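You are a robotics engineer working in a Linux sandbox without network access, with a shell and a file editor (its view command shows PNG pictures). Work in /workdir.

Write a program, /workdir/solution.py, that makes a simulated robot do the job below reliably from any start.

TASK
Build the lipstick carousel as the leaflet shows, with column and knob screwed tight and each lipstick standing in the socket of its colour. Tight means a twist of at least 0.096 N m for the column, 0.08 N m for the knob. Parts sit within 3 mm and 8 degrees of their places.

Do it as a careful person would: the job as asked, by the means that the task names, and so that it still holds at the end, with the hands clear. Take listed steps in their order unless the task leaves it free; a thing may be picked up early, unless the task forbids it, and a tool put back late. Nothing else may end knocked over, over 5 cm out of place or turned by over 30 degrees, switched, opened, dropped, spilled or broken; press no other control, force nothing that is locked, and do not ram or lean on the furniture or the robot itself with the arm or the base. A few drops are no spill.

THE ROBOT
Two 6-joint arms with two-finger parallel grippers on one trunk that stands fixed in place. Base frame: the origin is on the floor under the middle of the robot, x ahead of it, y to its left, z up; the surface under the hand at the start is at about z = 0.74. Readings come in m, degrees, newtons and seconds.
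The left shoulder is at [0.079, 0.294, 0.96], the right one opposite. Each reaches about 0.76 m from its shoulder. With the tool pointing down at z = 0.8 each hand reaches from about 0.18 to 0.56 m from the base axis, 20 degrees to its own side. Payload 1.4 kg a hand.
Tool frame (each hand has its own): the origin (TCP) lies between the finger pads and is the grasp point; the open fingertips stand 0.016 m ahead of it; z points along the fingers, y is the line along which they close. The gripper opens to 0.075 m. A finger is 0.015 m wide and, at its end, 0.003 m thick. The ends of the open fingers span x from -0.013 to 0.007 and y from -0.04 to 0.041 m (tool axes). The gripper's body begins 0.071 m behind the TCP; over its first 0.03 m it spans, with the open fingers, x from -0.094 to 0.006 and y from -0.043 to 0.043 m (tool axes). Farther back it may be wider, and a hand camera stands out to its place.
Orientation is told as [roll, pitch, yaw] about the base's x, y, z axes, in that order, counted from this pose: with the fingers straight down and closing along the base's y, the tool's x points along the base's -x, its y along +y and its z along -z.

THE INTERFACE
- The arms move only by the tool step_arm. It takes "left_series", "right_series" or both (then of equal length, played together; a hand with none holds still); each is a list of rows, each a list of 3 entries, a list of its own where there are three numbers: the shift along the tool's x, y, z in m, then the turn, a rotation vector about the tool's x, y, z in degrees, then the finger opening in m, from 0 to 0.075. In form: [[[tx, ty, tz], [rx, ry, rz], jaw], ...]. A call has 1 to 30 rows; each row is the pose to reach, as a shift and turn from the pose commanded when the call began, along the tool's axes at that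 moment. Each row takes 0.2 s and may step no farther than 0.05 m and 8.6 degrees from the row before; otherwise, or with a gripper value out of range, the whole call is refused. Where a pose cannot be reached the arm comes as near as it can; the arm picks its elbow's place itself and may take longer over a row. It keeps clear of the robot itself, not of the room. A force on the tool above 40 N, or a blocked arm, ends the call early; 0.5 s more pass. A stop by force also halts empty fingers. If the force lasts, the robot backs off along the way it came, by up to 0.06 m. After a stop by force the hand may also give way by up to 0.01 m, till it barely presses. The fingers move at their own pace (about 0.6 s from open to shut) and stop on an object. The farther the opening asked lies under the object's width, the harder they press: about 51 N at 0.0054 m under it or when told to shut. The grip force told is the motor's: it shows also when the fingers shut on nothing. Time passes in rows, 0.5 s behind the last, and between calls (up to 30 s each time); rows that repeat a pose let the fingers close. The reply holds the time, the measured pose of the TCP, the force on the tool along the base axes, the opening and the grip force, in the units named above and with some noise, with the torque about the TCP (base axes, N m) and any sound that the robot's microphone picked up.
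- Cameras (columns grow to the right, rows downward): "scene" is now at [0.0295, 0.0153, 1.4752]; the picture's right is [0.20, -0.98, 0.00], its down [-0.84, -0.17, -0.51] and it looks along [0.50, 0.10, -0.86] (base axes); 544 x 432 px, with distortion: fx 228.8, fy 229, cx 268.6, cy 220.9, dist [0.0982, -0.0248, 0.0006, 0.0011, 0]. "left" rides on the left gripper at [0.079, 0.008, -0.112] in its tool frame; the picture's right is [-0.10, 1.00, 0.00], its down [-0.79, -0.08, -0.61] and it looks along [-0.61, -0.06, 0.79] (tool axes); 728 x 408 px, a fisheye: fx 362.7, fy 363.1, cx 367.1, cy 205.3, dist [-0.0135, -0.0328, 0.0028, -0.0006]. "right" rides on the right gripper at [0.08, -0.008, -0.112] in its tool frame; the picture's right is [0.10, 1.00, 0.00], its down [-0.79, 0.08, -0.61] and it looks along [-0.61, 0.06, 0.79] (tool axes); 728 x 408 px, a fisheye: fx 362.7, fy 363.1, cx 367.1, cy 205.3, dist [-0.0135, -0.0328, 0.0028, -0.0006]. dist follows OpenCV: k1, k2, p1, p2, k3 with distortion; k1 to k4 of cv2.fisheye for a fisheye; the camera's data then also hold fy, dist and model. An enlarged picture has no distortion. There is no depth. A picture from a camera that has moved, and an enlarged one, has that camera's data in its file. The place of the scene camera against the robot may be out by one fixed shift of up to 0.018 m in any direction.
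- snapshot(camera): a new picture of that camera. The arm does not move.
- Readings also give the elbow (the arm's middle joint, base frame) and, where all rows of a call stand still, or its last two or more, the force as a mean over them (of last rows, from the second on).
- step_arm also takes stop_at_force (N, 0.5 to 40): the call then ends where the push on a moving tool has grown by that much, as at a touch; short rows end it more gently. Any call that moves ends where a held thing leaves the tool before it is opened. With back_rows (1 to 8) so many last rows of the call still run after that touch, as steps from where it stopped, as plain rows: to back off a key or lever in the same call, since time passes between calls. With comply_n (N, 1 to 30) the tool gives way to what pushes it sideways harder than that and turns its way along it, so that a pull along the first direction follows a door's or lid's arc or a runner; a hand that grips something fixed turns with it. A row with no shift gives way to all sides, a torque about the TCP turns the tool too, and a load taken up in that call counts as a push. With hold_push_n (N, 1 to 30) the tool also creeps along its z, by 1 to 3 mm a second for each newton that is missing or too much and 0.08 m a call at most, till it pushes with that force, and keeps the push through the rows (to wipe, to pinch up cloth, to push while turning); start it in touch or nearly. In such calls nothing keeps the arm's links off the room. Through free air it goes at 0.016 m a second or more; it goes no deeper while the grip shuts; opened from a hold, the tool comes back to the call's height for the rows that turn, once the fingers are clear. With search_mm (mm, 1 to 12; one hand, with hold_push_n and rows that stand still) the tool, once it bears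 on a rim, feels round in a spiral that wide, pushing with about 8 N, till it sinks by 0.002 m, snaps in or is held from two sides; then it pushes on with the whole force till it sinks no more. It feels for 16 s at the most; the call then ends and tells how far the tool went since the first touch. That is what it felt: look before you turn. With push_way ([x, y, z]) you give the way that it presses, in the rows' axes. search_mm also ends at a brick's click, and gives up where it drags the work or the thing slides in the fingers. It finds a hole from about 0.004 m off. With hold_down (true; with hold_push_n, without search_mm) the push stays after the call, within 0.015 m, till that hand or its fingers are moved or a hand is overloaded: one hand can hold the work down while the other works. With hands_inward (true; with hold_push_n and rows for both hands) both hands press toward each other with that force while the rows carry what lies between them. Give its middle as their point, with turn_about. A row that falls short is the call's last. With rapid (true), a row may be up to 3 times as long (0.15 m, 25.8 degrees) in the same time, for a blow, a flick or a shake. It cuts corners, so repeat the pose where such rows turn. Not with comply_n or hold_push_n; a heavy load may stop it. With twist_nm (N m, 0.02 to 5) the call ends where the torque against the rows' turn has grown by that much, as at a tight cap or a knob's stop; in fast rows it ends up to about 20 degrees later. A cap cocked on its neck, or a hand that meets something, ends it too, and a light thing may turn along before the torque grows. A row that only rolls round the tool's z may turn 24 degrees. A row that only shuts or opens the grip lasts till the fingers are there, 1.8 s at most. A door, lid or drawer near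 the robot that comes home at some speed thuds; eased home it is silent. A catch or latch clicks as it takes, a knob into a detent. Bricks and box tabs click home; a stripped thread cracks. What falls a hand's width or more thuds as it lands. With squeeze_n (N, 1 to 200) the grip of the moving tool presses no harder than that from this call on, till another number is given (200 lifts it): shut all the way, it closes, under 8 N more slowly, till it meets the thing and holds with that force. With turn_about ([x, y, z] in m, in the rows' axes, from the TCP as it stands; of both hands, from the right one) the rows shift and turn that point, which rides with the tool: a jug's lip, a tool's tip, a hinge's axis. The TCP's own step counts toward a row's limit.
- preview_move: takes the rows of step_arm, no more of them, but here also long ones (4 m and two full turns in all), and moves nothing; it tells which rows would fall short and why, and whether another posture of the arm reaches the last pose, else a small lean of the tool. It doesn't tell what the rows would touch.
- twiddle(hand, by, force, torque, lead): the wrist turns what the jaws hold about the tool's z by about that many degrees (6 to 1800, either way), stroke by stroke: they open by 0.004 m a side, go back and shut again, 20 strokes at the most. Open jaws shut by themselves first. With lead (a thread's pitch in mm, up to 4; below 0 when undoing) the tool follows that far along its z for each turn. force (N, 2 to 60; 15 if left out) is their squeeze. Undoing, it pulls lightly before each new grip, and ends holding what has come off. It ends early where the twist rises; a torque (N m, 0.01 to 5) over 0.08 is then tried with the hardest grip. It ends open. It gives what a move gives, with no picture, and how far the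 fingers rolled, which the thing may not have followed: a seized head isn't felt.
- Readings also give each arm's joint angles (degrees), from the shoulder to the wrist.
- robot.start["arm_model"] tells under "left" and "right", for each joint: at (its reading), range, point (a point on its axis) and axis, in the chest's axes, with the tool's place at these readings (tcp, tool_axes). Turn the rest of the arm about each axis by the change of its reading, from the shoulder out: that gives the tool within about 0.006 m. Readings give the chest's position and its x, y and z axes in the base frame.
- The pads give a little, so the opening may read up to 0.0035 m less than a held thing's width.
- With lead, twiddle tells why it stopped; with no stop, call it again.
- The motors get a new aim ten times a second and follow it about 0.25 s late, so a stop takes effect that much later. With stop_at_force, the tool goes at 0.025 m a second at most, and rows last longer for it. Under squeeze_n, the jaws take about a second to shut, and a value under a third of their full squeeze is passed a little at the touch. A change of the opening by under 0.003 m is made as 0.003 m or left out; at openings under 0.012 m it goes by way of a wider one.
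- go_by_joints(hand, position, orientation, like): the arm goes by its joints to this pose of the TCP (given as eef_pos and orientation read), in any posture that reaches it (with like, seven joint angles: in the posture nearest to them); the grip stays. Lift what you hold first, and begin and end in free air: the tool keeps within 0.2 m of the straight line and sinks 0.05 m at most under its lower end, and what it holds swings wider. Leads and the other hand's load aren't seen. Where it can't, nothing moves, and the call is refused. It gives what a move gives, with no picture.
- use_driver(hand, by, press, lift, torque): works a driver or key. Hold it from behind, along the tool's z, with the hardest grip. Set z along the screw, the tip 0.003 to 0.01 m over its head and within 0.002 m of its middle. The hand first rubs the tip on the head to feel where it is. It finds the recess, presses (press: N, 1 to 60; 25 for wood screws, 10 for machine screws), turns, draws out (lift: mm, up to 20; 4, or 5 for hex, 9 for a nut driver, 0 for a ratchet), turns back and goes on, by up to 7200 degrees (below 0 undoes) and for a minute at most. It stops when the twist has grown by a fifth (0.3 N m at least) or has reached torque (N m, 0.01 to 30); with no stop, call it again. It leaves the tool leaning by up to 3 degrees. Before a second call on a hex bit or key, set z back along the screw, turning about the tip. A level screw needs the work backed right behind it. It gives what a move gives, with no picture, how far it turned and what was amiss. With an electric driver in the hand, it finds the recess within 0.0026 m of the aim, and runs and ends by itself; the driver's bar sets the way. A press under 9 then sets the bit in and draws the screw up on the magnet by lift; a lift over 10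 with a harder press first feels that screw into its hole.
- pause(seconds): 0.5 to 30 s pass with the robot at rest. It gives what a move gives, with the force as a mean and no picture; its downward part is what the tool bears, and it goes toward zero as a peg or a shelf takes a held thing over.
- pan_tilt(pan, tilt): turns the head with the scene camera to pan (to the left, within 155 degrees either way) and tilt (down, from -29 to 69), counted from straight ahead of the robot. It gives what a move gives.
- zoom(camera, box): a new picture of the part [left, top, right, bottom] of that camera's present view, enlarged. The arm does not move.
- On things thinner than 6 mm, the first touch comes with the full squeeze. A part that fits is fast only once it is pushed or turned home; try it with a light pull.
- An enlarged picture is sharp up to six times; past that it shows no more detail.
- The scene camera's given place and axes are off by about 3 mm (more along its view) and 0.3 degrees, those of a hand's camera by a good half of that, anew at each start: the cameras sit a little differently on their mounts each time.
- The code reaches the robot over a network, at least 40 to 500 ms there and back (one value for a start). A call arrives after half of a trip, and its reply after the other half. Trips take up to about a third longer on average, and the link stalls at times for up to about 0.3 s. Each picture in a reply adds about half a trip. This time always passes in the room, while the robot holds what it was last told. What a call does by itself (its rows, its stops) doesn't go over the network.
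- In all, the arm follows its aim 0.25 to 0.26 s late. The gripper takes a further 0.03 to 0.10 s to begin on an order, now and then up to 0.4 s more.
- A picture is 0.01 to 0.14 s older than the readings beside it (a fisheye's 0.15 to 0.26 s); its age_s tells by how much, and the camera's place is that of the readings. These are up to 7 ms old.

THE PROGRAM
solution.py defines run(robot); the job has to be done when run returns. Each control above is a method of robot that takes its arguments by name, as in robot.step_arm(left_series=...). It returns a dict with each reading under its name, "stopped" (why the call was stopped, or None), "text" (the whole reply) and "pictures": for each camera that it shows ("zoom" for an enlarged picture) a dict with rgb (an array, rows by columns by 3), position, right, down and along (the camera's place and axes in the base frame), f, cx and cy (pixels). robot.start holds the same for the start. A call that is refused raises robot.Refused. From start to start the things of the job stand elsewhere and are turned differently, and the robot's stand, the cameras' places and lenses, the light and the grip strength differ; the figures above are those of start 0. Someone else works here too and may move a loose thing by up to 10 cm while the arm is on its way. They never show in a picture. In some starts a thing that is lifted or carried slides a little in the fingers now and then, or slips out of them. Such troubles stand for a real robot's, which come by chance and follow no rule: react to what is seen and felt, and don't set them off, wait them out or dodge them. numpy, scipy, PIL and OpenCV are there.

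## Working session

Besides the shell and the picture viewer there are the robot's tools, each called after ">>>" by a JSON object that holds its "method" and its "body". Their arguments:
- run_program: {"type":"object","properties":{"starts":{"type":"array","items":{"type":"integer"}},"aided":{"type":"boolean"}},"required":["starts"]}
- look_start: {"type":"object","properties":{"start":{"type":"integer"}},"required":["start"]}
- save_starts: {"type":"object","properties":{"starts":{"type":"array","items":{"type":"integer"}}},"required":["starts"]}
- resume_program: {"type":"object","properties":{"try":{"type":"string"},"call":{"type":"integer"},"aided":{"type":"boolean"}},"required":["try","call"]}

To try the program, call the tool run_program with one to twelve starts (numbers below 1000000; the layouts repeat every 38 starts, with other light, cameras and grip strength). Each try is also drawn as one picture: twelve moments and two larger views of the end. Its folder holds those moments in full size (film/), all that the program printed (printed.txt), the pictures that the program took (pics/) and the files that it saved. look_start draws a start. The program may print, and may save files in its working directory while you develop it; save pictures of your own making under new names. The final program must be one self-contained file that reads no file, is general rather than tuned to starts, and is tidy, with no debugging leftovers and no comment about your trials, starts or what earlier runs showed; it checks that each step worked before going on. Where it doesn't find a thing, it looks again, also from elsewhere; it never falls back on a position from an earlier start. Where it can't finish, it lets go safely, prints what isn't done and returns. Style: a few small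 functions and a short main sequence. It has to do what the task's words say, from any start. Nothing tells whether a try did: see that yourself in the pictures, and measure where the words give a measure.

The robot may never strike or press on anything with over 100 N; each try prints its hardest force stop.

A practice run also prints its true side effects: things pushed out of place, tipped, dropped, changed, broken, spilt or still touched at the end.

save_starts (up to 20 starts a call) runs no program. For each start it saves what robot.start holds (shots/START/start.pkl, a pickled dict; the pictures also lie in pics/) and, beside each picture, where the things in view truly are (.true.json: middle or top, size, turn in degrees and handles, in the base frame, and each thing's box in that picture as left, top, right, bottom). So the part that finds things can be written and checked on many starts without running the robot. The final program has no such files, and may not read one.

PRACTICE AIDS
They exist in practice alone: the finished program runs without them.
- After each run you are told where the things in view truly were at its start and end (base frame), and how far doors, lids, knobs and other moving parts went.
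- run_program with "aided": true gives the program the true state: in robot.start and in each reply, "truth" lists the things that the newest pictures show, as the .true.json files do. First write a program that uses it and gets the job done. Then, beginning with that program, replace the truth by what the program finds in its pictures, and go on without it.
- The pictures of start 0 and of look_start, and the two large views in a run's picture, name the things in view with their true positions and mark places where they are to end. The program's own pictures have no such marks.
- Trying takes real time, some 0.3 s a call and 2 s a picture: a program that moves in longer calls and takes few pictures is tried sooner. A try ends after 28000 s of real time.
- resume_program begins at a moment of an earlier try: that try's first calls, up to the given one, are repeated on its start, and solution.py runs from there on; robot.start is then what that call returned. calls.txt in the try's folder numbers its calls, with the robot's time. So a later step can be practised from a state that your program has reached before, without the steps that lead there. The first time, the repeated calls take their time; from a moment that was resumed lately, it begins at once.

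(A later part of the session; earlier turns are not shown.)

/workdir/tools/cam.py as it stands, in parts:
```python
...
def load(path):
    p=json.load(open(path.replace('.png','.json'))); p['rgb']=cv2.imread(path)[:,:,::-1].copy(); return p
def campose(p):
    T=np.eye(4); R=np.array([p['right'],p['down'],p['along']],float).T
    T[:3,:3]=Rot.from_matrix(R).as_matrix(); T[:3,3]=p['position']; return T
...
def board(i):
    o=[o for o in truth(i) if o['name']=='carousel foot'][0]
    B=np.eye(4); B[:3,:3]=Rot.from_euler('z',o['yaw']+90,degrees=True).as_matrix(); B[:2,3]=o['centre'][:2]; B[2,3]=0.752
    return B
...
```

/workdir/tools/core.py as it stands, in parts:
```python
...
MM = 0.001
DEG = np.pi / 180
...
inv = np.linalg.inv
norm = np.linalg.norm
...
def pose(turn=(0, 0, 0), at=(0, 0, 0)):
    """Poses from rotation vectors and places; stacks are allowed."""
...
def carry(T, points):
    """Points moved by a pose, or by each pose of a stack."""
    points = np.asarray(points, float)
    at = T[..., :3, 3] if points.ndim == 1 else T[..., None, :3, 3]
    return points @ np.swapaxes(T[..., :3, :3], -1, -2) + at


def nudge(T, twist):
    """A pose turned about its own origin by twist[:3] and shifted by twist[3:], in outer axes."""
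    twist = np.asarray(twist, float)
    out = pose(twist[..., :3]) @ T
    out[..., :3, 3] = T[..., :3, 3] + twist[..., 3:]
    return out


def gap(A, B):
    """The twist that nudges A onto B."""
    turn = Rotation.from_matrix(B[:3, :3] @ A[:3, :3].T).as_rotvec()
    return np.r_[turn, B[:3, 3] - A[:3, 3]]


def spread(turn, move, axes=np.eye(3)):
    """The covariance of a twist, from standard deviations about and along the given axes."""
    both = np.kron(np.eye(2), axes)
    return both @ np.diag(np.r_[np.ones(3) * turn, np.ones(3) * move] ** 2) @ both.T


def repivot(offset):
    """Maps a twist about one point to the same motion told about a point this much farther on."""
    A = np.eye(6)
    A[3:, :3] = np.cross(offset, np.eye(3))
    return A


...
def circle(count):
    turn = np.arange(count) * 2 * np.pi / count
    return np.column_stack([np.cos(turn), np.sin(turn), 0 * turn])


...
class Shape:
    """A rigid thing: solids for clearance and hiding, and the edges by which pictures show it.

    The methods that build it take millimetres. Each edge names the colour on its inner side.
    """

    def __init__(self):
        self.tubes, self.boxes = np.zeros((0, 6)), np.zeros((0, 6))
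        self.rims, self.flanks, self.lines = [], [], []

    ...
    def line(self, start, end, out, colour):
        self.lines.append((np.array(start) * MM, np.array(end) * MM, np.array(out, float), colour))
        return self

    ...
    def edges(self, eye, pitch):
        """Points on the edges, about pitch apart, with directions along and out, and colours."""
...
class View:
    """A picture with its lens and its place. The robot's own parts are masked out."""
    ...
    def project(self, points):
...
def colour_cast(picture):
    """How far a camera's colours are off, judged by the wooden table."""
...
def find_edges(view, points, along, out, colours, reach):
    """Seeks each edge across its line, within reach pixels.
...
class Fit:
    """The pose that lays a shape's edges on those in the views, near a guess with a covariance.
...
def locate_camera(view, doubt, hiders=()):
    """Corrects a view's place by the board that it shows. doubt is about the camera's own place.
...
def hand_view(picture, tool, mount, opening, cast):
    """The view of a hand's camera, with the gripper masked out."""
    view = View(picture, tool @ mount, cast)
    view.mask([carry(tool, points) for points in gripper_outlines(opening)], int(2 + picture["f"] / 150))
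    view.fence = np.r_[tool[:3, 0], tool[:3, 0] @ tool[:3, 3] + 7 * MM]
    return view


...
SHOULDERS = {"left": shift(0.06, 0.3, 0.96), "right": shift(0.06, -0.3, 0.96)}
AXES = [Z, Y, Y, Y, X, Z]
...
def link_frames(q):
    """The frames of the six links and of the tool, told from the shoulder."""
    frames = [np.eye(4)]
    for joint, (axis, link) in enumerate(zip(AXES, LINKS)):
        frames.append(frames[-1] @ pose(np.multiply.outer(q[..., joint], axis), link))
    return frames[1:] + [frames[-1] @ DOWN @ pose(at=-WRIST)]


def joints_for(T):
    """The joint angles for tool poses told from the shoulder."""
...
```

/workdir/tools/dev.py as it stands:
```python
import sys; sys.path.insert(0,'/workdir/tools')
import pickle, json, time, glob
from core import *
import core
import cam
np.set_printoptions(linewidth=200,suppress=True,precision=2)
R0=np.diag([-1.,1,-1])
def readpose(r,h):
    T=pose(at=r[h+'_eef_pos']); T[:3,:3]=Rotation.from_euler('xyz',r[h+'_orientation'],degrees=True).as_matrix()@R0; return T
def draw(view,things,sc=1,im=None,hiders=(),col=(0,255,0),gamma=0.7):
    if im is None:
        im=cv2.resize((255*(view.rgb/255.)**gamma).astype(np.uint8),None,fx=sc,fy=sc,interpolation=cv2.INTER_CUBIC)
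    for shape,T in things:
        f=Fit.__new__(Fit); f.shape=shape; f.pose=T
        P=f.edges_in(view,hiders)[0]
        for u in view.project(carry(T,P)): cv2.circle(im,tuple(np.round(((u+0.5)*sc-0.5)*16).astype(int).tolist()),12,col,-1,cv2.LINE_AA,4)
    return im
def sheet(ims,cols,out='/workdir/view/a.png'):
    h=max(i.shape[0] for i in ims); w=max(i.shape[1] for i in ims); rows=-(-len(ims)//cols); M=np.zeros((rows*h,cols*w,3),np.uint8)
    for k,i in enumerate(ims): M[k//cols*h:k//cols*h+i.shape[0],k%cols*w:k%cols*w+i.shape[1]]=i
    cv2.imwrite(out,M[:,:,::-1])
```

```bash
cd /workdir; export PYTHONPATH=$PYTHONPATH:/workdir/tools; cat > /tmp/t10.py <<'E'
from dev import *
D=[]
for run,st in (('005_start16',16),('005_start10',10)):
    L=pickle.load(open(f'/workdir/runs/{run}/log3.pkl','rb')); Bi=inv(cam.board(st))
    for h in ('left','right'):
        d=[]; last=None
        for e in L['log']:
            if e['h']!=h: continue
            read=readpose(e['r'],h); q=joints_for(inv(SHOULDERS[h])@read); sg=np.sign(q-last) if last is not None else 0*q; last=q
            if e['n']<90 or e['med']>0.3: continue
            M=inv(read)@cam.campose(e['pic'])
            v=hand_view(e['pic'],e['T']@inv(M),M,0.075,colour_cast(L['start']['pictures'][h]))
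            info=locate_camera(v,spread(0.3*DEG,1*MM))
            if info is None: continue
            tool=v.place@inv(M); A=repivot((v.place-tool)[:3,3])
            d.append(dict(read=read,q=q,sg=sg,tool=tool,info=A.T@info@A,Bi=Bi,h=h,dd=gap(e['T'],v.place)))
        D.append(d); print(st,h,len(d),np.median([np.sqrt(np.diag(inv(x['info']+1e-3*np.eye(6))))/np.r_[[DEG]*3,[MM]*3] for x in d],0), np.median([np.abs(x['dd'])/np.r_[[DEG]*3,[MM]*3] for x in d],0))
pickle.dump(D,open('/tmp/gp.pkl','wb'))
E
python3 /tmp/t10.py
cat > /tmp/t11.py <<'E'
from dev import *
from scipy.optimize import minimize
import scipy.linalg as sl
D=pickle.load(open('/tmp/gp.pkl','rb')); U=np.r_[[DEG]*3,[MM]*3]
def prep(d):
    F=[]
    for x in d:
        S=x['Bi']@SHOULDERS[x['h']]; fr=[S@f for f in link_frames(x['q'])]; p=fr[-1][:3,3]
        J=np.array([np.r_[f[:3,:3]@a,np.cross(f[:3,:3]@a,p-f[:3,3])] for f,a in zip(fr,AXES)]).T
        F.append((repivot(p),np.kron(np.eye(2),fr[0][:3,:3]),np.kron(np.eye(2),fr[-1][:3,:3]),J,gap(fr[-1],x['tool']),inv(x['info']+np.diag(1/(U*20)**2)),x['q'],p,x['sg']))
    return [np.array(a) for a in zip(*F)]
P=[prep(d) for d in D]
names='armR armT toolR toolT jconst smR smT smJ smL locR locT locL wJ1 wJ noise sg1 sgJ smToolR smToolT wristw'.split()
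x0=np.log([3,5,.2,1.5,.3,.5,4,.3,1.2,.1,.7,.3,.1,.05,1,.1,.05,.2,1,.5])
def kern(p,x):
    W,A,Tl,J,y,N,q,pos,sg=p; n=len(y); h=dict(zip(names,np.exp(x)))
    def s(r,t): return np.r_[[r*DEG]*3,[t*MM]*3]
    def o(F): F=F.reshape(6*n,-1); return F@F.T
    w=np.r_[1,1,1,[h['wristw']]*3]; d2=(((q[:,None]-q[None])*w)**2).sum(-1); k=lambda m: np.kron(m,np.ones((6,6)))
    K=o(W*s(.3,3))+o(A*s(h['armR'],h['armT']))+o(Tl*s(h['toolR'],h['toolT']))+o(J*h['jconst']*DEG)
    K+=k(np.exp(-d2/2/h['smL']**2))*(o(A*s(h['smR'],h['smT']))+o(J*h['smJ']*DEG)+o(Tl*s(h['smToolR'],h['smToolT'])))
    K+=k(np.exp(-d2/2/h['locL']**2))*o(A*s(h['locR'],h['locT']))
    K+=k(np.eye(n))*o(J*np.r_[h['wJ1'],[h['wJ']]*5]*DEG)+sl.block_diag(*N)*h['noise']**2
    K+=o(J*sg[:,None,:]*np.r_[h['sg1'],[h['sgJ']]*5]*DEG)
    u=np.tile(U,n); return K/u/u[:,None], y.ravel()/u
def nll(x):
    t=0
    for p in P:
        K,y=kern(p,x); c=sl.cho_factor(K); t+=0.5*y@sl.cho_solve(c,y)+np.log(np.diag(c[0])).sum()
    return t+0.05*((x-x0)**2).sum()
r=minimize(nll,x0,method='L-BFGS-B',options=dict(maxiter=40)); print(nll(x0),r.fun); print(dict(zip(names,np.exp(r.x).round(3).tolist())))
for p in P:
    K,y=kern(p,r.x); Ki=inv(K); a=Ki@y; e=np.array([np.linalg.solve(Ki[6*i:6*i+6,6*i:6*i+6],a[6*i:6*i+6]) for i in range(len(y)//6)])
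    print('LOO med',np.median(abs(e),0),'90%',np.percentile(abs(e),90,0),'mean y',y.reshape(-1,6).mean(0))
E
time python3 /tmp/t11.py
```

```text
16 left 26 [0.08 0.19 0.07 0.62 0.46 0.52] [0.08 0.19 0.03 0.62 0.48 1.09]
16 right 18 [0.11 0.19 0.08 0.45 0.41 0.51] [0.06 0.15 0.02 0.42 0.49 1.28]
10 left 25 [0.09 0.27 0.06 0.87 0.41 0.53] [0.16 0.16 0.04 0.43 0.64 0.73]
10 right 23 [0.09 0.19 0.08 0.47 0.33 0.53] [0.09 0.19 0.03 0.46 0.73 0.94]
663.3481040413709 -76.65832562117261
{'armR': 1.287, 'armT': 1.667, 'toolR': 0.061, 'toolT': 0.999, 'jconst': 1.116, 'smR': 0.049, 'smT': 3.559, 'smJ': 0.066, 'smL': 0.248, 'locR': 0.032, 'locT': 1.767, 'locL': 0.252, 'wJ1': 0.047, 'wJ': 0.01, 'noise': 0.298, 'sg1': 0.106, 'sgJ': 0.012, 'smToolR': 0.063, 'smToolT': 0.707, 'wristw': 0.793}
LOO med [0.05 0.06 0.08 0.31 0.75 0.32] 90% [0.18 0.19 0.14 0.79 2.44 1.38] mean y [-2.69 -2.86 -1.06 -2.9  -0.91  2.71]
LOO med [0.05 0.07 0.06 0.66 0.76 0.65] 90% [0.12 0.14 0.15 1.77 1.58 2.87] mean y [ -5.1    3.18   1.8    0.55 -15.51  -5.3 ]
LOO med [0.05 0.08 0.06 0.51 1.14 0.3 ] 90% [ 0.2   0.32  0.13  2.54 10.39  1.76] mean y [ 1.61  2.37 -1.58 -1.31  3.96  0.4 ]
LOO med [0.07 0.05 0.04 0.22 0.18 0.41] 90% [0.16 0.2  0.13 0.62 1.36 0.92] mean y [-2.33  0.24 -0.35  3.99 -5.53 -4.38]
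real	0m4.784s
user	0m8.677s
sys	0m0.323s
```

```bash
cd /workdir; export PYTHONPATH=$PYTHONPATH:/workdir/tools; cat > /tmp/t12.py <<'E'
from dev import *
D=pickle.load(open('/tmp/gp.pkl','rb')); U=np.r_[[DEG]*3,[MM]*3]
np.set_printoptions(precision=1,formatter={'float':lambda v:f'{v:6.1f}'})
for d in D[1:3]:
    print('q | dq | rot arm | trans arm | pos')
    for x in sorted(d,key=lambda x:x['q'][0]):
        S=x['Bi']@SHOULDERS[x['h']]; qt=joints_for(inv(S)@x['tool']); R=(S@link_frames(x['q'])[0])[:3,:3]; g=gap(x['Bi']@x['read'],x['tool'])
        print(x['q']/DEG,(qt-x['q'])/DEG,np.r_[g[:3]@R,g[3:]@R]/U,int(x['sg'][0]),(x['read'][:3,3]*1000).round().astype(int))
E
python3 /tmp/t12.py
```

```text
q | dq | rot arm | trans arm | pos
[  25.9   47.1  -35.5  -24.9    5.6  -47.9] [  -0.4    6.1  -10.1    9.9   -2.1    2.4] [  -2.4    5.7    1.6   -8.4  -10.5   -7.5] -1 [481 -42 913]
[  31.5   58.1  -50.8  -13.2    3.7  -36.8] [  -0.6    7.2  -12.6   10.8   -2.3    2.6] [  -2.4    5.3    1.8  -11.4  -13.4   -5.3] -1 [454 -16 887]
[  31.5   58.1  -51.4  -13.2    3.8  -37.1] [  -0.5    7.8  -13.8   11.4   -2.2    2.6] [  -2.3    5.3    2.0  -11.4  -11.8   -5.5] -1 [455 -14 890]
[  31.6   57.6  -50.9  -13.1    3.7  -37.2] [  -0.5    7.7  -13.6   11.4   -2.3    2.5] [  -2.4    5.3    1.9  -11.1  -12.2   -4.8] -1 [454 -14 892]
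[  31.8   59.7  -54.7  -14.2    3.8  -37.3] [  -0.8    7.9  -14.0   11.4   -2.2    2.6] [  -2.5    5.2    1.6  -12.6  -14.5   -7.1] 1 [466  -4 891]
[  32.3   49.2  -34.7  -27.9   -6.9  -56.3] [  -0.3    6.0  -10.0    9.7   -1.9    2.5] [  -2.3    6.1    1.7   -9.5   -9.6   -6.8] -1 [478 -16 887]
[  32.8   39.8  -23.7  -16.2   -0.4  -82.7] [  -0.4    5.2   -8.0    8.3   -2.2    2.4] [  -2.0    5.6    2.1   -6.8   -9.6   -3.3] -1 [403 -28 912]
[  34.1   32.4   -4.8  -54.5   12.4  -55.7] [  -0.7    4.0   -5.3    7.4   -1.9    3.0] [  -2.9    5.5    1.3   -7.1  -11.9  -15.2] -1 [424  32 907]
[  34.8   41.8  -34.3   -8.4   -0.1  -79.3] [  -0.4    5.7   -8.9    8.6   -2.2    2.4] [  -2.1    5.4    2.1   -7.3   -9.8   -4.1] -1 [399 -12 944]
[  36.3   38.2  -20.3  -17.7    0.1  -63.3] [  -0.8    4.7   -7.0    7.8   -2.2    2.7] [  -2.0    5.6    2.0   -7.5  -12.9   -2.0] 1 [370 -23 909]
[  36.9   28.4   -6.3  -44.2   16.5  -78.9] [  -0.8    3.9   -4.9    7.2   -1.8    3.3] [  -2.7    5.4    1.6   -7.5  -11.5  -15.1] -1 [383  54 948]
[  37.9   51.8  -40.2  -11.9    0.0   20.7] [  -1.1    7.5  -13.0   11.0   -2.1    3.0] [  -1.9    5.6    1.9   -5.3  -16.8    0.9] 0 [416 -42 892]
[  38.9   55.5  -47.5  -11.5    0.0  -86.5] [  -0.9    7.7  -13.7   11.3   -2.1    2.7] [  -2.1    5.5    1.7  -10.1  -14.1   -6.5] 1 [422  49 895]
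[  39.0   45.5  -26.0  -19.9    0.1  -61.6] [  -1.0    5.2   -8.3    8.6   -2.3    2.7] [  -2.1    5.6    1.8   -7.5  -15.1   -2.7] 1 [378   7 880]
[  39.1   45.1  -30.7  -14.7    0.2  -55.6] [  -1.0    5.6   -8.8    8.9   -2.3    2.7] [  -2.1    5.7    1.8   -7.8  -15.2   -2.5] 1 [375   3 903]
[  39.5   48.3  -36.0  -12.5    0.4  -23.3] [  -0.9    6.0   -9.9    9.4   -2.2    2.8] [  -2.0    5.6    2.1   -7.5  -14.7    0.3] -1 [380 -13 902]
[  41.8   32.4  -19.9  -13.7  -17.8  -54.0] [  -0.8    4.4   -5.8    6.8   -2.1    2.6] [  -2.0    6.2    1.7   -7.9  -12.7   -1.0] 1 [364 -51 945]
[  52.6   54.5  -49.9   -9.6  -15.4  -80.2] [  -1.1    6.2  -10.1    9.1   -2.1    3.1] [  -2.2    6.1    1.7  -12.9  -16.4   -7.2] 1 [364  94 908]
q | dq | rot arm | trans arm | pos
[ -34.9   17.8   12.8  -44.9    8.6   46.2] [   0.5    1.2   -1.2    2.8    1.0   -2.1] [   1.5    3.2   -1.3   -8.2    7.6   -3.2] -1 [362  81 895]
[ -27.2   38.7  -31.5   -7.7    0.1  -24.9] [   0.5    2.8   -4.4    4.3    1.1   -2.2] [   1.1    2.8   -1.7   -1.9    8.3    0.8] -1 [423 135 954]
[ -25.4   28.0   -9.0  -19.0    0.1   58.6] [  -0.0    1.7   -2.3    3.4    1.4   -1.6] [   1.3    2.8   -1.7   -5.9    4.4   -0.4] -1 [380 107 930]
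[ -25.4    8.0   15.7  -25.1   31.1   27.2] [   0.0    1.1   -1.1    2.2    1.1   -1.8] [   1.1    3.1   -1.5   -4.4    4.3    3.0] 1 [335 246 950]
[ -24.7    7.4   16.1  -25.1   31.0   26.4] [  -0.0    1.1   -1.1    2.3    1.1   -1.8] [   1.1    3.2   -1.6   -4.5    3.9    3.0] 1 [334 250 952]
[ -24.2   47.8  -34.2  -13.8   -0.3  -26.7] [   0.4    3.3   -5.4    4.8    0.9   -2.2] [   0.9    2.8   -1.8   -1.3    7.5   -0.3] -1 [459 141 897]
[ -21.5   18.8   -1.1  -16.2   -5.0  -25.5] [  -6.9    6.6   -9.0    4.3    0.9    5.3] [   1.3    2.3   -1.6   17.2  -40.5    1.3] -1 [351 190 952]
[ -19.9   36.8  -22.6  -14.5    0.3  -36.9] [   0.4    2.6   -4.0    4.0    0.9   -2.2] [   0.9    2.6   -1.8   -0.5    6.8    0.8] 1 [442 190 929]
[ -17.4   34.0  -16.5  -15.3   21.0   51.6] [  -0.1    2.1   -3.0    3.7    1.0   -1.3] [   0.9    3.2   -1.4   -3.9    2.7    1.5] -1 [434 211 922]
[ -16.9   10.1   25.6  -47.4   -6.9   -6.8] [   0.8    1.2   -1.0    2.3    1.1   -2.4] [   1.5    2.3   -1.4   -5.3    9.2   -2.4] -1 [348 197 882]
[ -15.9   28.8   -7.7  -21.4   -0.1   73.3] [  -0.2    2.1   -2.9    3.7    0.9   -1.5] [   0.9    3.0   -1.7   -4.7    1.8   -1.2] 1 [420 153 919]
[ -15.6   21.0    4.1  -38.8  -11.5  -13.7] [   0.6    1.8   -2.3    3.5    1.0   -2.1] [   1.4    2.6   -1.2   -3.9    8.5   -2.3] -1 [417 177 914]
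[ -10.9   25.8   -6.0  -20.1   -0.2   51.3] [  -0.0    2.0   -2.8    3.8    1.0   -1.5] [   1.0    2.9   -1.6   -4.5    3.4    0.8] -1 [406 198 930]
[  -8.0   30.5   -6.8  -23.7   -0.1   42.3] [  -0.3    2.1   -3.3    4.1    1.0   -1.5] [   1.0    2.9   -1.8   -4.0    2.1    1.5] 1 [422 219 903]
[  -7.0   37.9  -28.9   -6.3   -8.8  -23.7] [   0.5    3.4   -5.1    4.6    1.1   -1.9] [   0.9    2.6   -1.5   -0.1    7.7    0.1] -1 [438 245 950]
[  -7.0   38.3  -29.2   -6.0   -8.9  -23.7] [   0.5    3.6   -5.4    4.9    1.1   -1.9] [   0.9    2.8   -1.5   -0.0    7.7   -0.0] -1 [438 246 949]
[  -6.8   38.1  -29.3   -6.0   -8.8  -23.8] [   0.5    3.3   -5.0    4.6    1.1   -1.9] [   1.0    2.6   -1.5   -0.4    7.7    0.1] -1 [439 247 951]
[  -6.8   37.1  -27.0   -6.9   -8.9  -23.7] [   0.3    3.4   -5.0    4.6    1.1   -1.9] [   0.9    2.7   -1.7   -0.1    6.2    0.0] 1 [434 248 948]
[  -6.4   16.9    5.7  -22.7    0.1   -1.8] [   0.3    1.5   -2.0    2.9    1.1   -1.9] [   1.0    2.4   -1.6   -3.1    6.1    2.1] 1 [361 268 934]
[  -6.4   38.8  -30.3   -5.7   -8.8  -24.1] [   0.1    3.3   -5.1    4.6    1.1   -1.9] [   0.9    2.6   -1.8   -0.5    5.3    0.4] 1 [442 250 950]
[  -2.6   24.8   -4.5  -20.5   -0.2  -26.5] [   0.4    2.2   -3.3    3.6    0.9   -1.9] [   0.8    2.6   -1.5   -0.6    6.2    2.2] -1 [403 303 930]
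[  -1.1   21.6   13.1  -38.6   -1.3  -42.5] [   0.1    2.2   -3.0    3.6    1.1   -1.8] [   1.2    2.7   -1.7   -0.1    4.6    1.1] 1 [397 320 873]
[   1.8   27.0    1.6  -28.5    0.2   34.4] [  -0.2    1.8   -2.7    3.7    0.9   -1.4] [   0.9    2.8   -1.6   -4.1    2.6    1.6] 1 [408 287 890]
[   6.2   11.0   13.4  -25.3  -22.9  -15.4] [   0.3    1.7   -1.6    2.6    1.0   -2.0] [   1.0    1.9   -1.6   -2.6    5.7   -1.5] 1 [344 277 940]
[  10.6   21.1   11.4  -32.5    0.0   43.1] [  -0.6    1.8   -2.5    3.5    0.9   -1.0] [   0.9    2.8   -1.6   -3.9    0.0    1.0] 0 [382 329 885]
```

```bash
cd /workdir; export PYTHONPATH=$PYTHONPATH:/workdir/tools; cat > /tmp/t13.py <<'E'
from dev import *
from scipy.optimize import minimize
import scipy.linalg as sl
D=pickle.load(open('/tmp/gp.pkl','rb')); U=np.r_[[DEG]*3,[MM]*3]
D=[[x for x in d if norm(gap(x['Bi']@x['read'],x['tool'])[3:])<0.03] for d in D]
def feats(x):
    S=x['Bi']@SHOULDERS[x['h']]; fr=[S@f for f in link_frames(x['q'])]; p=fr[-1][:3,3]
    J=np.array([np.r_[f[:3,:3]@a,np.cross(f[:3,:3]@a,p-f[:3,3])] for f,a in zip(fr,AXES)]).T
    A=np.kron(np.eye(2),fr[0][:3,:3])*U; Tl=np.kron(np.eye(2),fr[-1][:3,:3])*U; W=repivot(p)*U
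    F=dict(worldR=W[:,:3],worldT=W[:,3:],armR=A[:,:3],armT=A[:,3:],toolR=Tl[:,:3],toolT=Tl[:,3:],
      wristR=(repivot(p-fr[4][:3,3])@A)[:,:3], j5R=(repivot(p-fr[3][:3,3])@A)[:,:3], tcpWR=np.diag(U)[:,:3],
      jbig=J[:,:3]*DEG,jwrist=J[:,3:]*DEG,jlin=J*x['q']*DEG,sg1=J[:,:1]*x['sg'][0]*DEG,sgJ=J[:,1:]*x['sg'][1:]*DEG,
      foreT=(np.kron(np.eye(2),fr[2][:3,:3])*U)[:,3:],upT=(np.kron(np.eye(2),fr[1][:3,:3])*U)[:,3:],l4T=(np.kron(np.eye(2),fr[3][:3,:3])*U)[:,3:],
      sag=J[:,1:4]*J[5,1:4]*DEG/0.3, l4R=(repivot(p-fr[3][:3,3])@np.kron(np.eye(2),fr[3][:3,:3])*U)[:,:3],
      smR=A[:,:3],smT=A[:,3:],smJ=J*DEG,wJ1=J[:,:1]*DEG,wT=A[:,3:])
    return F,gap(fr[-1],x['tool']),inv(x['info']+np.diag(1/(U*20)**2)),x['q']
P=[]
for d in D:
    f=[feats(x) for x in d]; n=len(f); u=np.tile(U,n); G={}
    for k in f[0][0]:
        F=np.vstack([a[0][k] for a in f])/u[:,None]; G[k]=F@F.T
    G['noise']=sl.block_diag(*[a[2] for a in f])/u/u[:,None]; q=np.array([a[3] for a in f])
    P.append((G,np.concatenate([a[1] for a in f])/u,np.kron(((q[:,None]-q[None])**2).sum(-1),np.ones((6,6))),np.kron(np.eye(n),np.ones((6,6)))))
import sys
names=[k for k in P[0][0] if k not in sys.argv[1:]]+['L']
def kern(p,x):
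    G,y,d2,I=p; h=dict(zip(names,np.exp(x))); K=0
    for k in names[:-1]: K=K+h[k]**2*G[k]*(np.exp(-d2/2/h['L']**2) if k.startswith('sm') else I if k in('wJ1','wT') else 1)
    return K,y
x0=np.log([0.1 if k in('smR','smJ','wJ1','sg1','sgJ','toolR') else 5 if k.endswith('T') and k[0]!='w' and k[:2]!='sm' else 1 for k in names])
def nll(x):
    t=0
    for p in P:
        K,y=kern(p,x); c=sl.cho_factor(K); t+=0.5*y@sl.cho_solve(c,y)+np.log(np.diag(c[0])).sum()
    return t+0.03*((x-x0)**2).sum()
r=minimize(nll,x0,method='L-BFGS-B',options=dict(maxiter=80)); print(nll(x0),r.fun); print(dict(zip(names,np.exp(r.x).round(3).tolist())))
for p in P:
    K,y=kern(p,r.x); Ki=inv(K); a=Ki@y; e=np.array([np.linalg.solve(Ki[6*i:6*i+6,6*i:6*i+6],a[6*i:6*i+6]) for i in range(len(y)//6)])
    print('LOO med',np.median(abs(e),0),'90%',np.percentile(abs(e),90,0))
E
export OMP_NUM_THREADS=1; time python3 /tmp/t13.py
```

```text
-107.33999729558431 -419.1628880456815
{'worldR': 0.417, 'worldT': 8.16, 'armR': 0.098, 'armT': 0.542, 'toolR': 0.076, 'toolT': 3.048, 'wristR': 0.122, 'j5R': 0.16, 'tcpWR': 0.073, 'jbig': 0.133, 'jwrist': 2.428, 'jlin': 0.176, 'sg1': 0.102, 'sgJ': 0.013, 'foreT': 1.369, 'upT': 2.888, 'l4T': 0.484, 'sag': 0.484, 'l4R': 0.124, 'smR': 0.083, 'smT': 0.463, 'smJ': 0.006, 'wJ1': 0.057, 'wT': 0.162, 'noise': 0.325, 'L': 0.256}
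LOO med [0.04 0.04 0.08 0.25 0.42 0.24] 90% [0.17 0.17 0.12 0.81 1.07 0.79]
LOO med [0.05 0.09 0.04 0.46 0.54 0.3 ] 90% [0.1  0.2  0.14 1.24 0.94 0.84]
LOO med [0.03 0.09 0.06 0.3  0.43 0.23] 90% [0.2  0.17 0.13 0.67 0.82 0.8 ]
LOO med [0.05 0.05 0.04 0.33 0.22 0.33] 90% [0.14 0.15 0.12 0.73 0.65 0.78]
real	0m7.287s
user	0m6.634s
sys	0m0.627s
```

```bash
cd /workdir; export PYTHONPATH=$PYTHONPATH:/workdir/tools; cat > /tmp/t14.py <<'E'
from dev import *
from scipy.optimize import minimize
import sys
D=pickle.load(open('/tmp/gp.pkl','rb')); U=np.r_[[DEG]*3,[MM]*3]
D=[[x for x in d if norm(gap(x['Bi']@x['read'],x['tool'])[3:])<0.03] for d in D]
def gaps(A,B):
    return np.c_[Rotation.from_matrix(B[...,:3,:3]@A[:3,:3].T).as_rotvec(),B[...,:3,3]-A[:3,3]]
def model(e,x):
    off,sag,play,base,tool,c,local=np.split(x,[6,9,10,16,22,25],-1)
    T=pose(at=c)@inv(SHOULDERS[e['h']])@e['read']; q=joints_for(T); fr=link_frames(e['q'])
    lever=np.array([norm(fr[-1][:2,3])-norm(f[:2,3]) for f in fr[1:4]])/0.3
    q=q+off; q[...,1:4]+=sag*lever; q[...,0]+=play[...,0]*e['sg'][0]
    return nudge(nudge(e['Bi']@SHOULDERS[e['h']],base)@link_frames(q)[-1]@pose(tool[...,:3],tool[...,3:]),local)
names='jbig jwrist sag play baseR baseT toolR toolT c locR locT noise'.split()
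def run(p,verbose=False):
    h=dict(zip(names,np.exp(p))); tot=0; E=[]
    for d in D:
        s=np.r_[[h['jbig']*DEG]*3,[h['jwrist']*DEG]*3,[h['sag']*DEG]*3,h['play']*DEG,[h['baseR']*DEG]*3,[h['baseT']*MM]*3,[h['toolR']*DEG]*3,[h['toolT']*MM]*3,[h['c']*MM]*3,[h['locR']*DEG]*3,[h['locT']*MM]*3]
        x=np.zeros(31); x[9]=-0.1*DEG*0; P=np.diag(s**2); es=[]
        for e in d:
            x[25:]=0; P[25:]=0; P[:,25:]=0; P[25:,25:]=np.diag(s[25:]**2); N=inv(e['info']+np.diag(1/(U*20)**2))*h['noise']**2
            x1=x.copy()
            for it in range(2):
                T=model(e,x1); H=gaps(T,model(e,x1+1e-5*np.eye(31))).T/1e-5; y=gap(T,e['tool'])+H@(x1-x); S=H@P@H.T+N
                if it==0: es.append(y/U); tot+=0.5*y@np.linalg.solve(S,y)+0.5*np.linalg.slogdet(S/U/U[:,None])[1]
                K=P@H.T@inv(S); x1=x+K@y
            x=x1; P=P-K@S@K.T; P=(P+P.T)/2
        if verbose:
            es=np.abs(es); print('med',np.median(es[5:],0),'90',np.percentile(es[5:],90,0),'first',norm(es[:5,3:],axis=1)); print('   off',x[:10]/DEG,'base',x[10:16]/U,'tool',x[16:22]/U,'c',x[22:25]/MM)
    return tot
for c in (1e-3,8):
    x0=np.log([0.2,2.5,0.3,0.1,0.3,8,0.1,2,c,0.05,0.3,0.35])
    r=minimize(lambda p:run(p)+0.05*((p-x0)**2).sum(),x0,method='L-BFGS-B',options=dict(maxiter=12,eps=1e-3)); print(r.fun,dict(zip(names,np.exp(r.x).round(3).tolist()))); run(r.x,True)
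E
export OMP_NUM_THREADS=1; time python3 /tmp/t14.py
```

```text
-286.25094378559515 {'jbig': 1.189, 'jwrist': 2.437, 'sag': 0.658, 'play': 0.1, 'baseR': 0.312, 'baseT': 8.267, 'toolR': 0.07, 'toolT': 3.174, 'c': 0.001, 'locR': 0.094, 'locT': 0.55, 'noise': 0.371}
med [0.11 0.06 0.1  0.27 0.65 0.32] 90 [0.18 0.2  0.15 0.86 1.08 0.68] first [4.19 1.56 3.6  1.67 1.03]
   off [ 0.5  -0.76 -0.16 -3.03 -2.44 -1.41  0.58 -0.13 -0.3  -0.04] base [  0.06  -0.06   0.03 -12.54   3.76  -3.16] tool [-0.06  0.03  0.    2.73  0.03 -5.16] c [-0.  0. -0.]
med [0.07 0.08 0.07 0.86 0.51 0.53] 90 [0.2  0.28 0.18 1.87 1.66 1.25] first [17.58  3.82  3.99  3.14  0.42]
   off [-0.08  1.85 -3.34  6.8  -1.77  2.02 -0.24  0.57  0.96 -0.15] base [ -0.42  -0.17  -0.    14.37   1.34 -10.49] tool [-0.04  0.06 -0.    2.21 -0.89 -5.69] c [0. 0. 0.]
med [0.09 0.12 0.08 0.44 0.51 0.37] 90 [0.25 0.22 0.14 1.12 1.57 0.85] first [4.01 1.29 5.18 2.45 1.38]
   off [-0.44 -0.11  0.36  2.25  0.92 -1.15  0.59 -0.16  0.38 -0.07] base [-0.02 -0.29 -0.03  9.93  1.18 -4.03] tool [-0.09 -0.02 -0.    2.18  2.23 -5.66] c [ 0. -0.  0.]
med [0.07 0.11 0.04 0.56 0.21 0.46] 90 [0.19 0.25 0.1  1.05 0.7  0.93] first [7.01 2.14 1.08 2.87 1.53]
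   off [-0.06  0.32 -0.22  2.33 -1.1  -0.2   0.04 -0.41  1.22 -0.09] base [-0.18 -0.55  0.02  4.72  2.16 -7.33] tool [-0.05 -0.07 -0.   -1.87 -0.21 -1.43] c [ 0. -0. -0.]
-280.5727441415114 {'jbig': 0.259, 'jwrist': 2.413, 'sag': 0.647, 'play': 0.096, 'baseR': 0.317, 'baseT': 9.996, 'toolR': 0.077, 'toolT': 3.038, 'c': 3.493, 'locR': 0.096, 'locT': 0.529, 'noise': 0.419}
med [0.13 0.05 0.1  0.3  0.62 0.32] 90 [0.19 0.19 0.14 0.9  0.93 0.69] first [4.19 1.52 3.28 1.67 0.63]
   off [ 0.2  -0.34 -0.17 -3.21 -2.46 -1.38  0.43 -0.1  -0.41 -0.04] base [  0.06  -0.15   0.3  -11.64   2.82  -2.06] tool [-0.06  0.03  0.    2.73  0.16 -5.1 ] c [-1.35  1.17  0.04]
med [0.06 0.12 0.06 0.8  0.48 0.34] 90 [0.21 0.31 0.18 2.2  1.86 1.16] first [17.58  3.3   3.87  2.95  0.44]
   off [-0.01  0.13 -0.75  6.11 -1.7   1.97  0.27 -0.56  1.57 -0.14] base [ -0.49  -0.2   -0.02   6.17  -4.19 -13.76] tool [-0.04  0.04 -0.    2.04 -0.99 -5.92] c [11.12  7.03  3.09]
med [0.07 0.11 0.08 0.47 0.48 0.33] 90 [0.22 0.23 0.14 1.06 1.63 0.88] first [4.01 1.18 5.07 2.06 1.4 ]
   off [-0.18  0.01  0.12  2.31  0.92 -1.17  0.54  0.01  0.32 -0.08] base [-0.03 -0.3  -0.27  8.56  3.53 -4.18] tool [-0.09 -0.02 -0.    2.2   2.24 -5.52] c [ 1.13 -2.46  0.12]
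med [0.07 0.12 0.04 0.57 0.23 0.44] 90 [0.19 0.26 0.1  0.95 0.74 0.87] first [7.01 2.05 1.82 2.4  1.27]
   off [-0.02  0.05 -0.06  2.39 -1.09 -0.23  0.11 -0.55  1.32 -0.09] base [-0.22 -0.53 -0.    3.46  3.11 -6.72] tool [-0.04 -0.08 -0.   -1.89 -0.23 -1.53] c [ 1.71 -0.87 -1.33]
real	1m18.786s
user	1m18.204s
sys	0m0.055s
```

```bash
cd /workdir; export PYTHONPATH=$PYTHONPATH:/workdir/tools; cat > /tmp/t15.py <<'E'
from dev import *
ims=[]
for st,h in ((16,'left'),(10,'right')):
    L=pickle.load(open(f'/workdir/runs/005_start{st}/log3.pkl','rb'))
    A=np.array([e['pic']['rgb'] for e in L['log'] if e['h']==h]); im=np.median(A,0)
    e=[e for e in L['log'] if e['h']==h][0]; M=inv(readpose(e['r'],h))@cam.campose(e['pic']); v=View(e['pic'],M); print(e['r'][h+'_gripper_width'],e['pic']['f'])
    sc=3.2; x0,y0=140,120; im=cv2.resize((255*(im[y0:y0+200,x0:x0+460]/255)**0.5).astype(np.uint8),None,fx=sc,fy=sc,interpolation=cv2.INTER_CUBIC)
    for s in (-1,1):
        for p in [(6,37.5,16),(-6,37.5,16),(6,40.5,16),(6,37.5,0),(6,37.5,-20),(6,37.5,-40),(6,45.5,-12),(6,57,-43),(6,64.5,-62),(-32,37.5,-12),(-58,37.5,-43)]:
            u=(v.project(np.array(p)*[1,s,1]*MM)-[x0,y0]+0.5)*sc-0.5; cv2.circle(im,tuple(u.round().astype(int).tolist()),2,(0,255,0),-1)
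    ims.append(im)
sheet(ims,1)
E
python3 /tmp/t15.py
```

```text
0.075 362.7
0.0749 362.7
```

View /workdir/view/a.png

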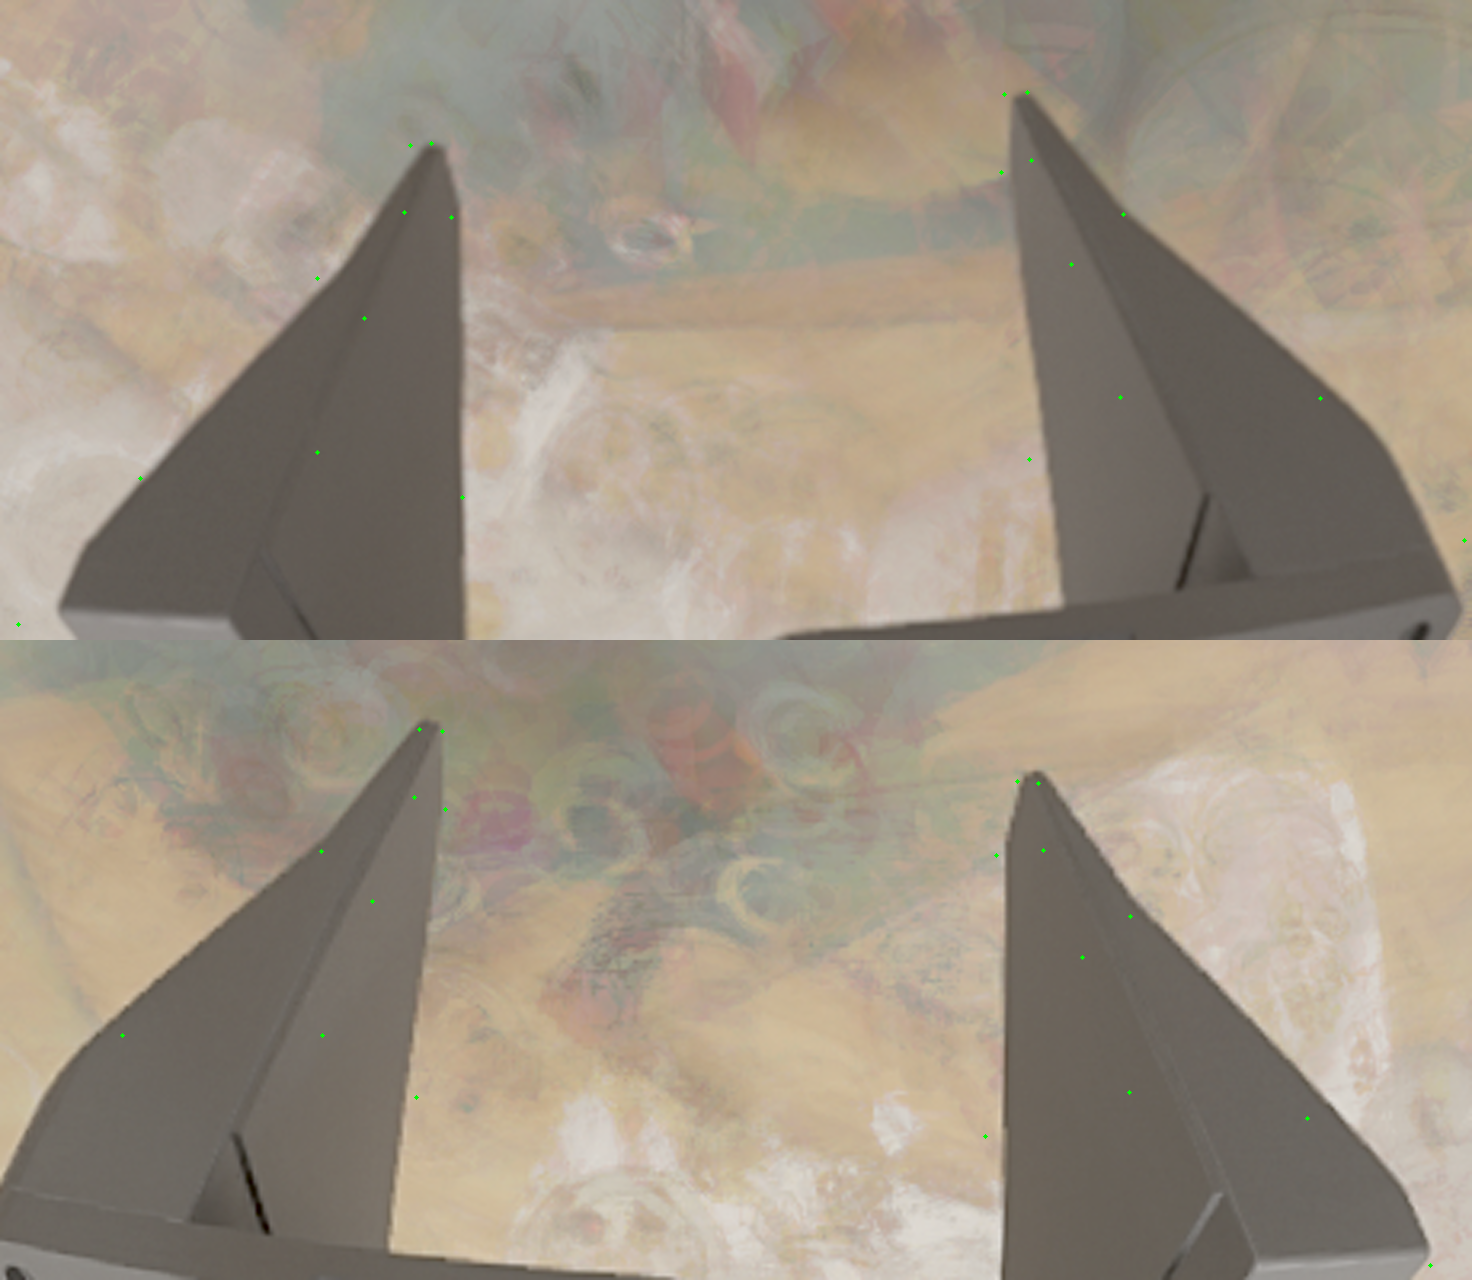

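```bash
cd /workdir; export PYTHONPATH=$PYTHONPATH:/workdir/tools; cat > /tmp/t16.py <<'E'
from dev import *
from scipy.optimize import least_squares
V=[]
for st in list(range(20))+list(range(38,44)):
    s=pickle.load(open(f'/workdir/shots/{st}/start.pkl','rb'))
    for h in ('left','right'):
        p=s['pictures'][h]; M=inv(readpose(s,h))@cam.campose(p); V.append((View(p,M),h,st,s[h+'_gripper_width']))
for h in ('left','right'): print(h,'given mount mean/std',np.mean([v[0].place[:3,3] for v in V if v[1]==h],0)*1000,np.std([v[0].place[:3,3] for v in V if v[1]==h],0)*1000)
def shape(p,w=75):
    s=Shape()
    for g in (-1,1):
        f=lambda x,y,z:(x,g*(y+w/2),z)
        s.line(f(6,p[0],13),f(6,p[1],-9),(0,g,0),'dark').line(f(6,p[2],-16),f(6,p[3],-45),(0,g,0),'dark')
        s.line(f(-9,p[4],12),f(-50,p[5],-34),(0,-g,0),'dark').line(f(4,p[6],16),f(-4,p[7],16),(0,-g,0),'dark')
    return s
p=np.array([3,7.,9,20,1,3,0,0]); 
for it in range(5):
    F=[Fit(shape(p),np.eye(4),spread(0.17*DEG,2*MM),[v[0]],reach=4*MM) for v in V]
    T=np.array([gap(np.eye(4),f.pose) for f in F])/np.r_[[DEG]*3,[MM]*3]; print(p,'mean',T.mean(0),'std',T.std(0),'share',np.percentile([f.share for f in F],[0,10,50]))
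    rows=[];miss=[]
    for f,v in zip(F,V):
        v=v[0]; Tf=nudge(f.pose,-np.median(T,0)*np.r_[[DEG]*3,[MM]*3])
        P,al,out,col=shape(p).edges(v.place[:3,3],2*MM); n,found,ok=find_edges(v,carry(Tf,P),al,out,col,5); u=v.project(carry(Tf,P)); m=((found-u)*n).sum(1)
        Jm=[]
        for k in range(8):
            P2=shape(p+1e-3*np.eye(8)[k]).edges(v.place[:3,3],2*MM)[0]; Jm.append(((v.project(carry(Tf,P2))-u)*n).sum(1)/1e-3)
        rows.append(np.array(Jm).T[ok]); miss.append(m[ok])
    A=np.vstack(rows); b=np.concatenate(miss); p=p+least_squares(lambda x:A@x-b,np.zeros(8),loss='cauchy',f_scale=0.5).x
for f,v,t in zip(F,V,T):
    if v[2] in (10,16): print(v[1:],t,f.share,np.sqrt(np.diag(f.doubt))[3:]/MM)
sheet([draw(V[k][0],[(shape(p),F[k].pose)],2)[230:640,300:1200] for k in (0,5,20,33)],2)
E
python3 /tmp/t16.py
```

```text
left given mount mean/std [  78.94    7.66 -112.54] [0.62 0.62 0.18]
right given mount mean/std [  79.02   -7.76 -112.21] [0.48 0.32 0.18]
[ 3.  7.  9. 20.  1.  3.  0.  0.] mean [ 0.01 -0.05  0.   -1.11 -0.17  5.25] std [0.05 0.03 0.03 1.46 1.28 1.59] share [0.77 0.8  0.84]
[ 2.98  6.92  9.2  21.28 -0.24  2.1   0.05  0.03] mean [ 0.03 -0.02 -0.01  0.08 -0.17  0.12] std [0.07 0.04 0.04 1.44 1.24 1.58] share [0.85 0.88 0.92]
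[ 2.94  6.88  9.17 21.28 -0.29  2.14  0.17  0.08] mean [ 0.03 -0.   -0.01  0.1  -0.17  0.17] std [0.07 0.04 0.05 1.44 1.24 1.58] share [0.85 0.87 0.92]
[ 2.93  6.87  9.16 21.28 -0.29  2.15  0.17  0.09] mean [ 0.03  0.   -0.01  0.1  -0.17  0.19] std [0.07 0.04 0.05 1.44 1.24 1.58] share [0.85 0.87 0.92]
[ 2.93  6.87  9.16 21.28 -0.29  2.15  0.18  0.09] mean [ 0.03  0.   -0.01  0.1  -0.17  0.19] std [0.07 0.04 0.05 1.44 1.24 1.58] share [0.86 0.87 0.92]
('left', 10, 0.0749) [ 0.09 -0.02 -0.02 -1.98 -2.47  1.13] 0.9444444444444444 [0.13 0.1  0.29]
('right', 10, 0.0749) [ 0.12  0.06 -0.06  2.27  0.23 -0.24] 0.8571428571428571 [0.13 0.11 0.3 ]
('left', 16, 0.075) [-0.02 -0.03  0.02 -0.37  0.48  1.86] 0.9444444444444444 [0.12 0.1  0.29]
('right', 16, 0.075) [-0.02  0.   -0.02 -0.45  2.08  3.35] 0.8951612903225806 [0.13 0.11 0.31]
```

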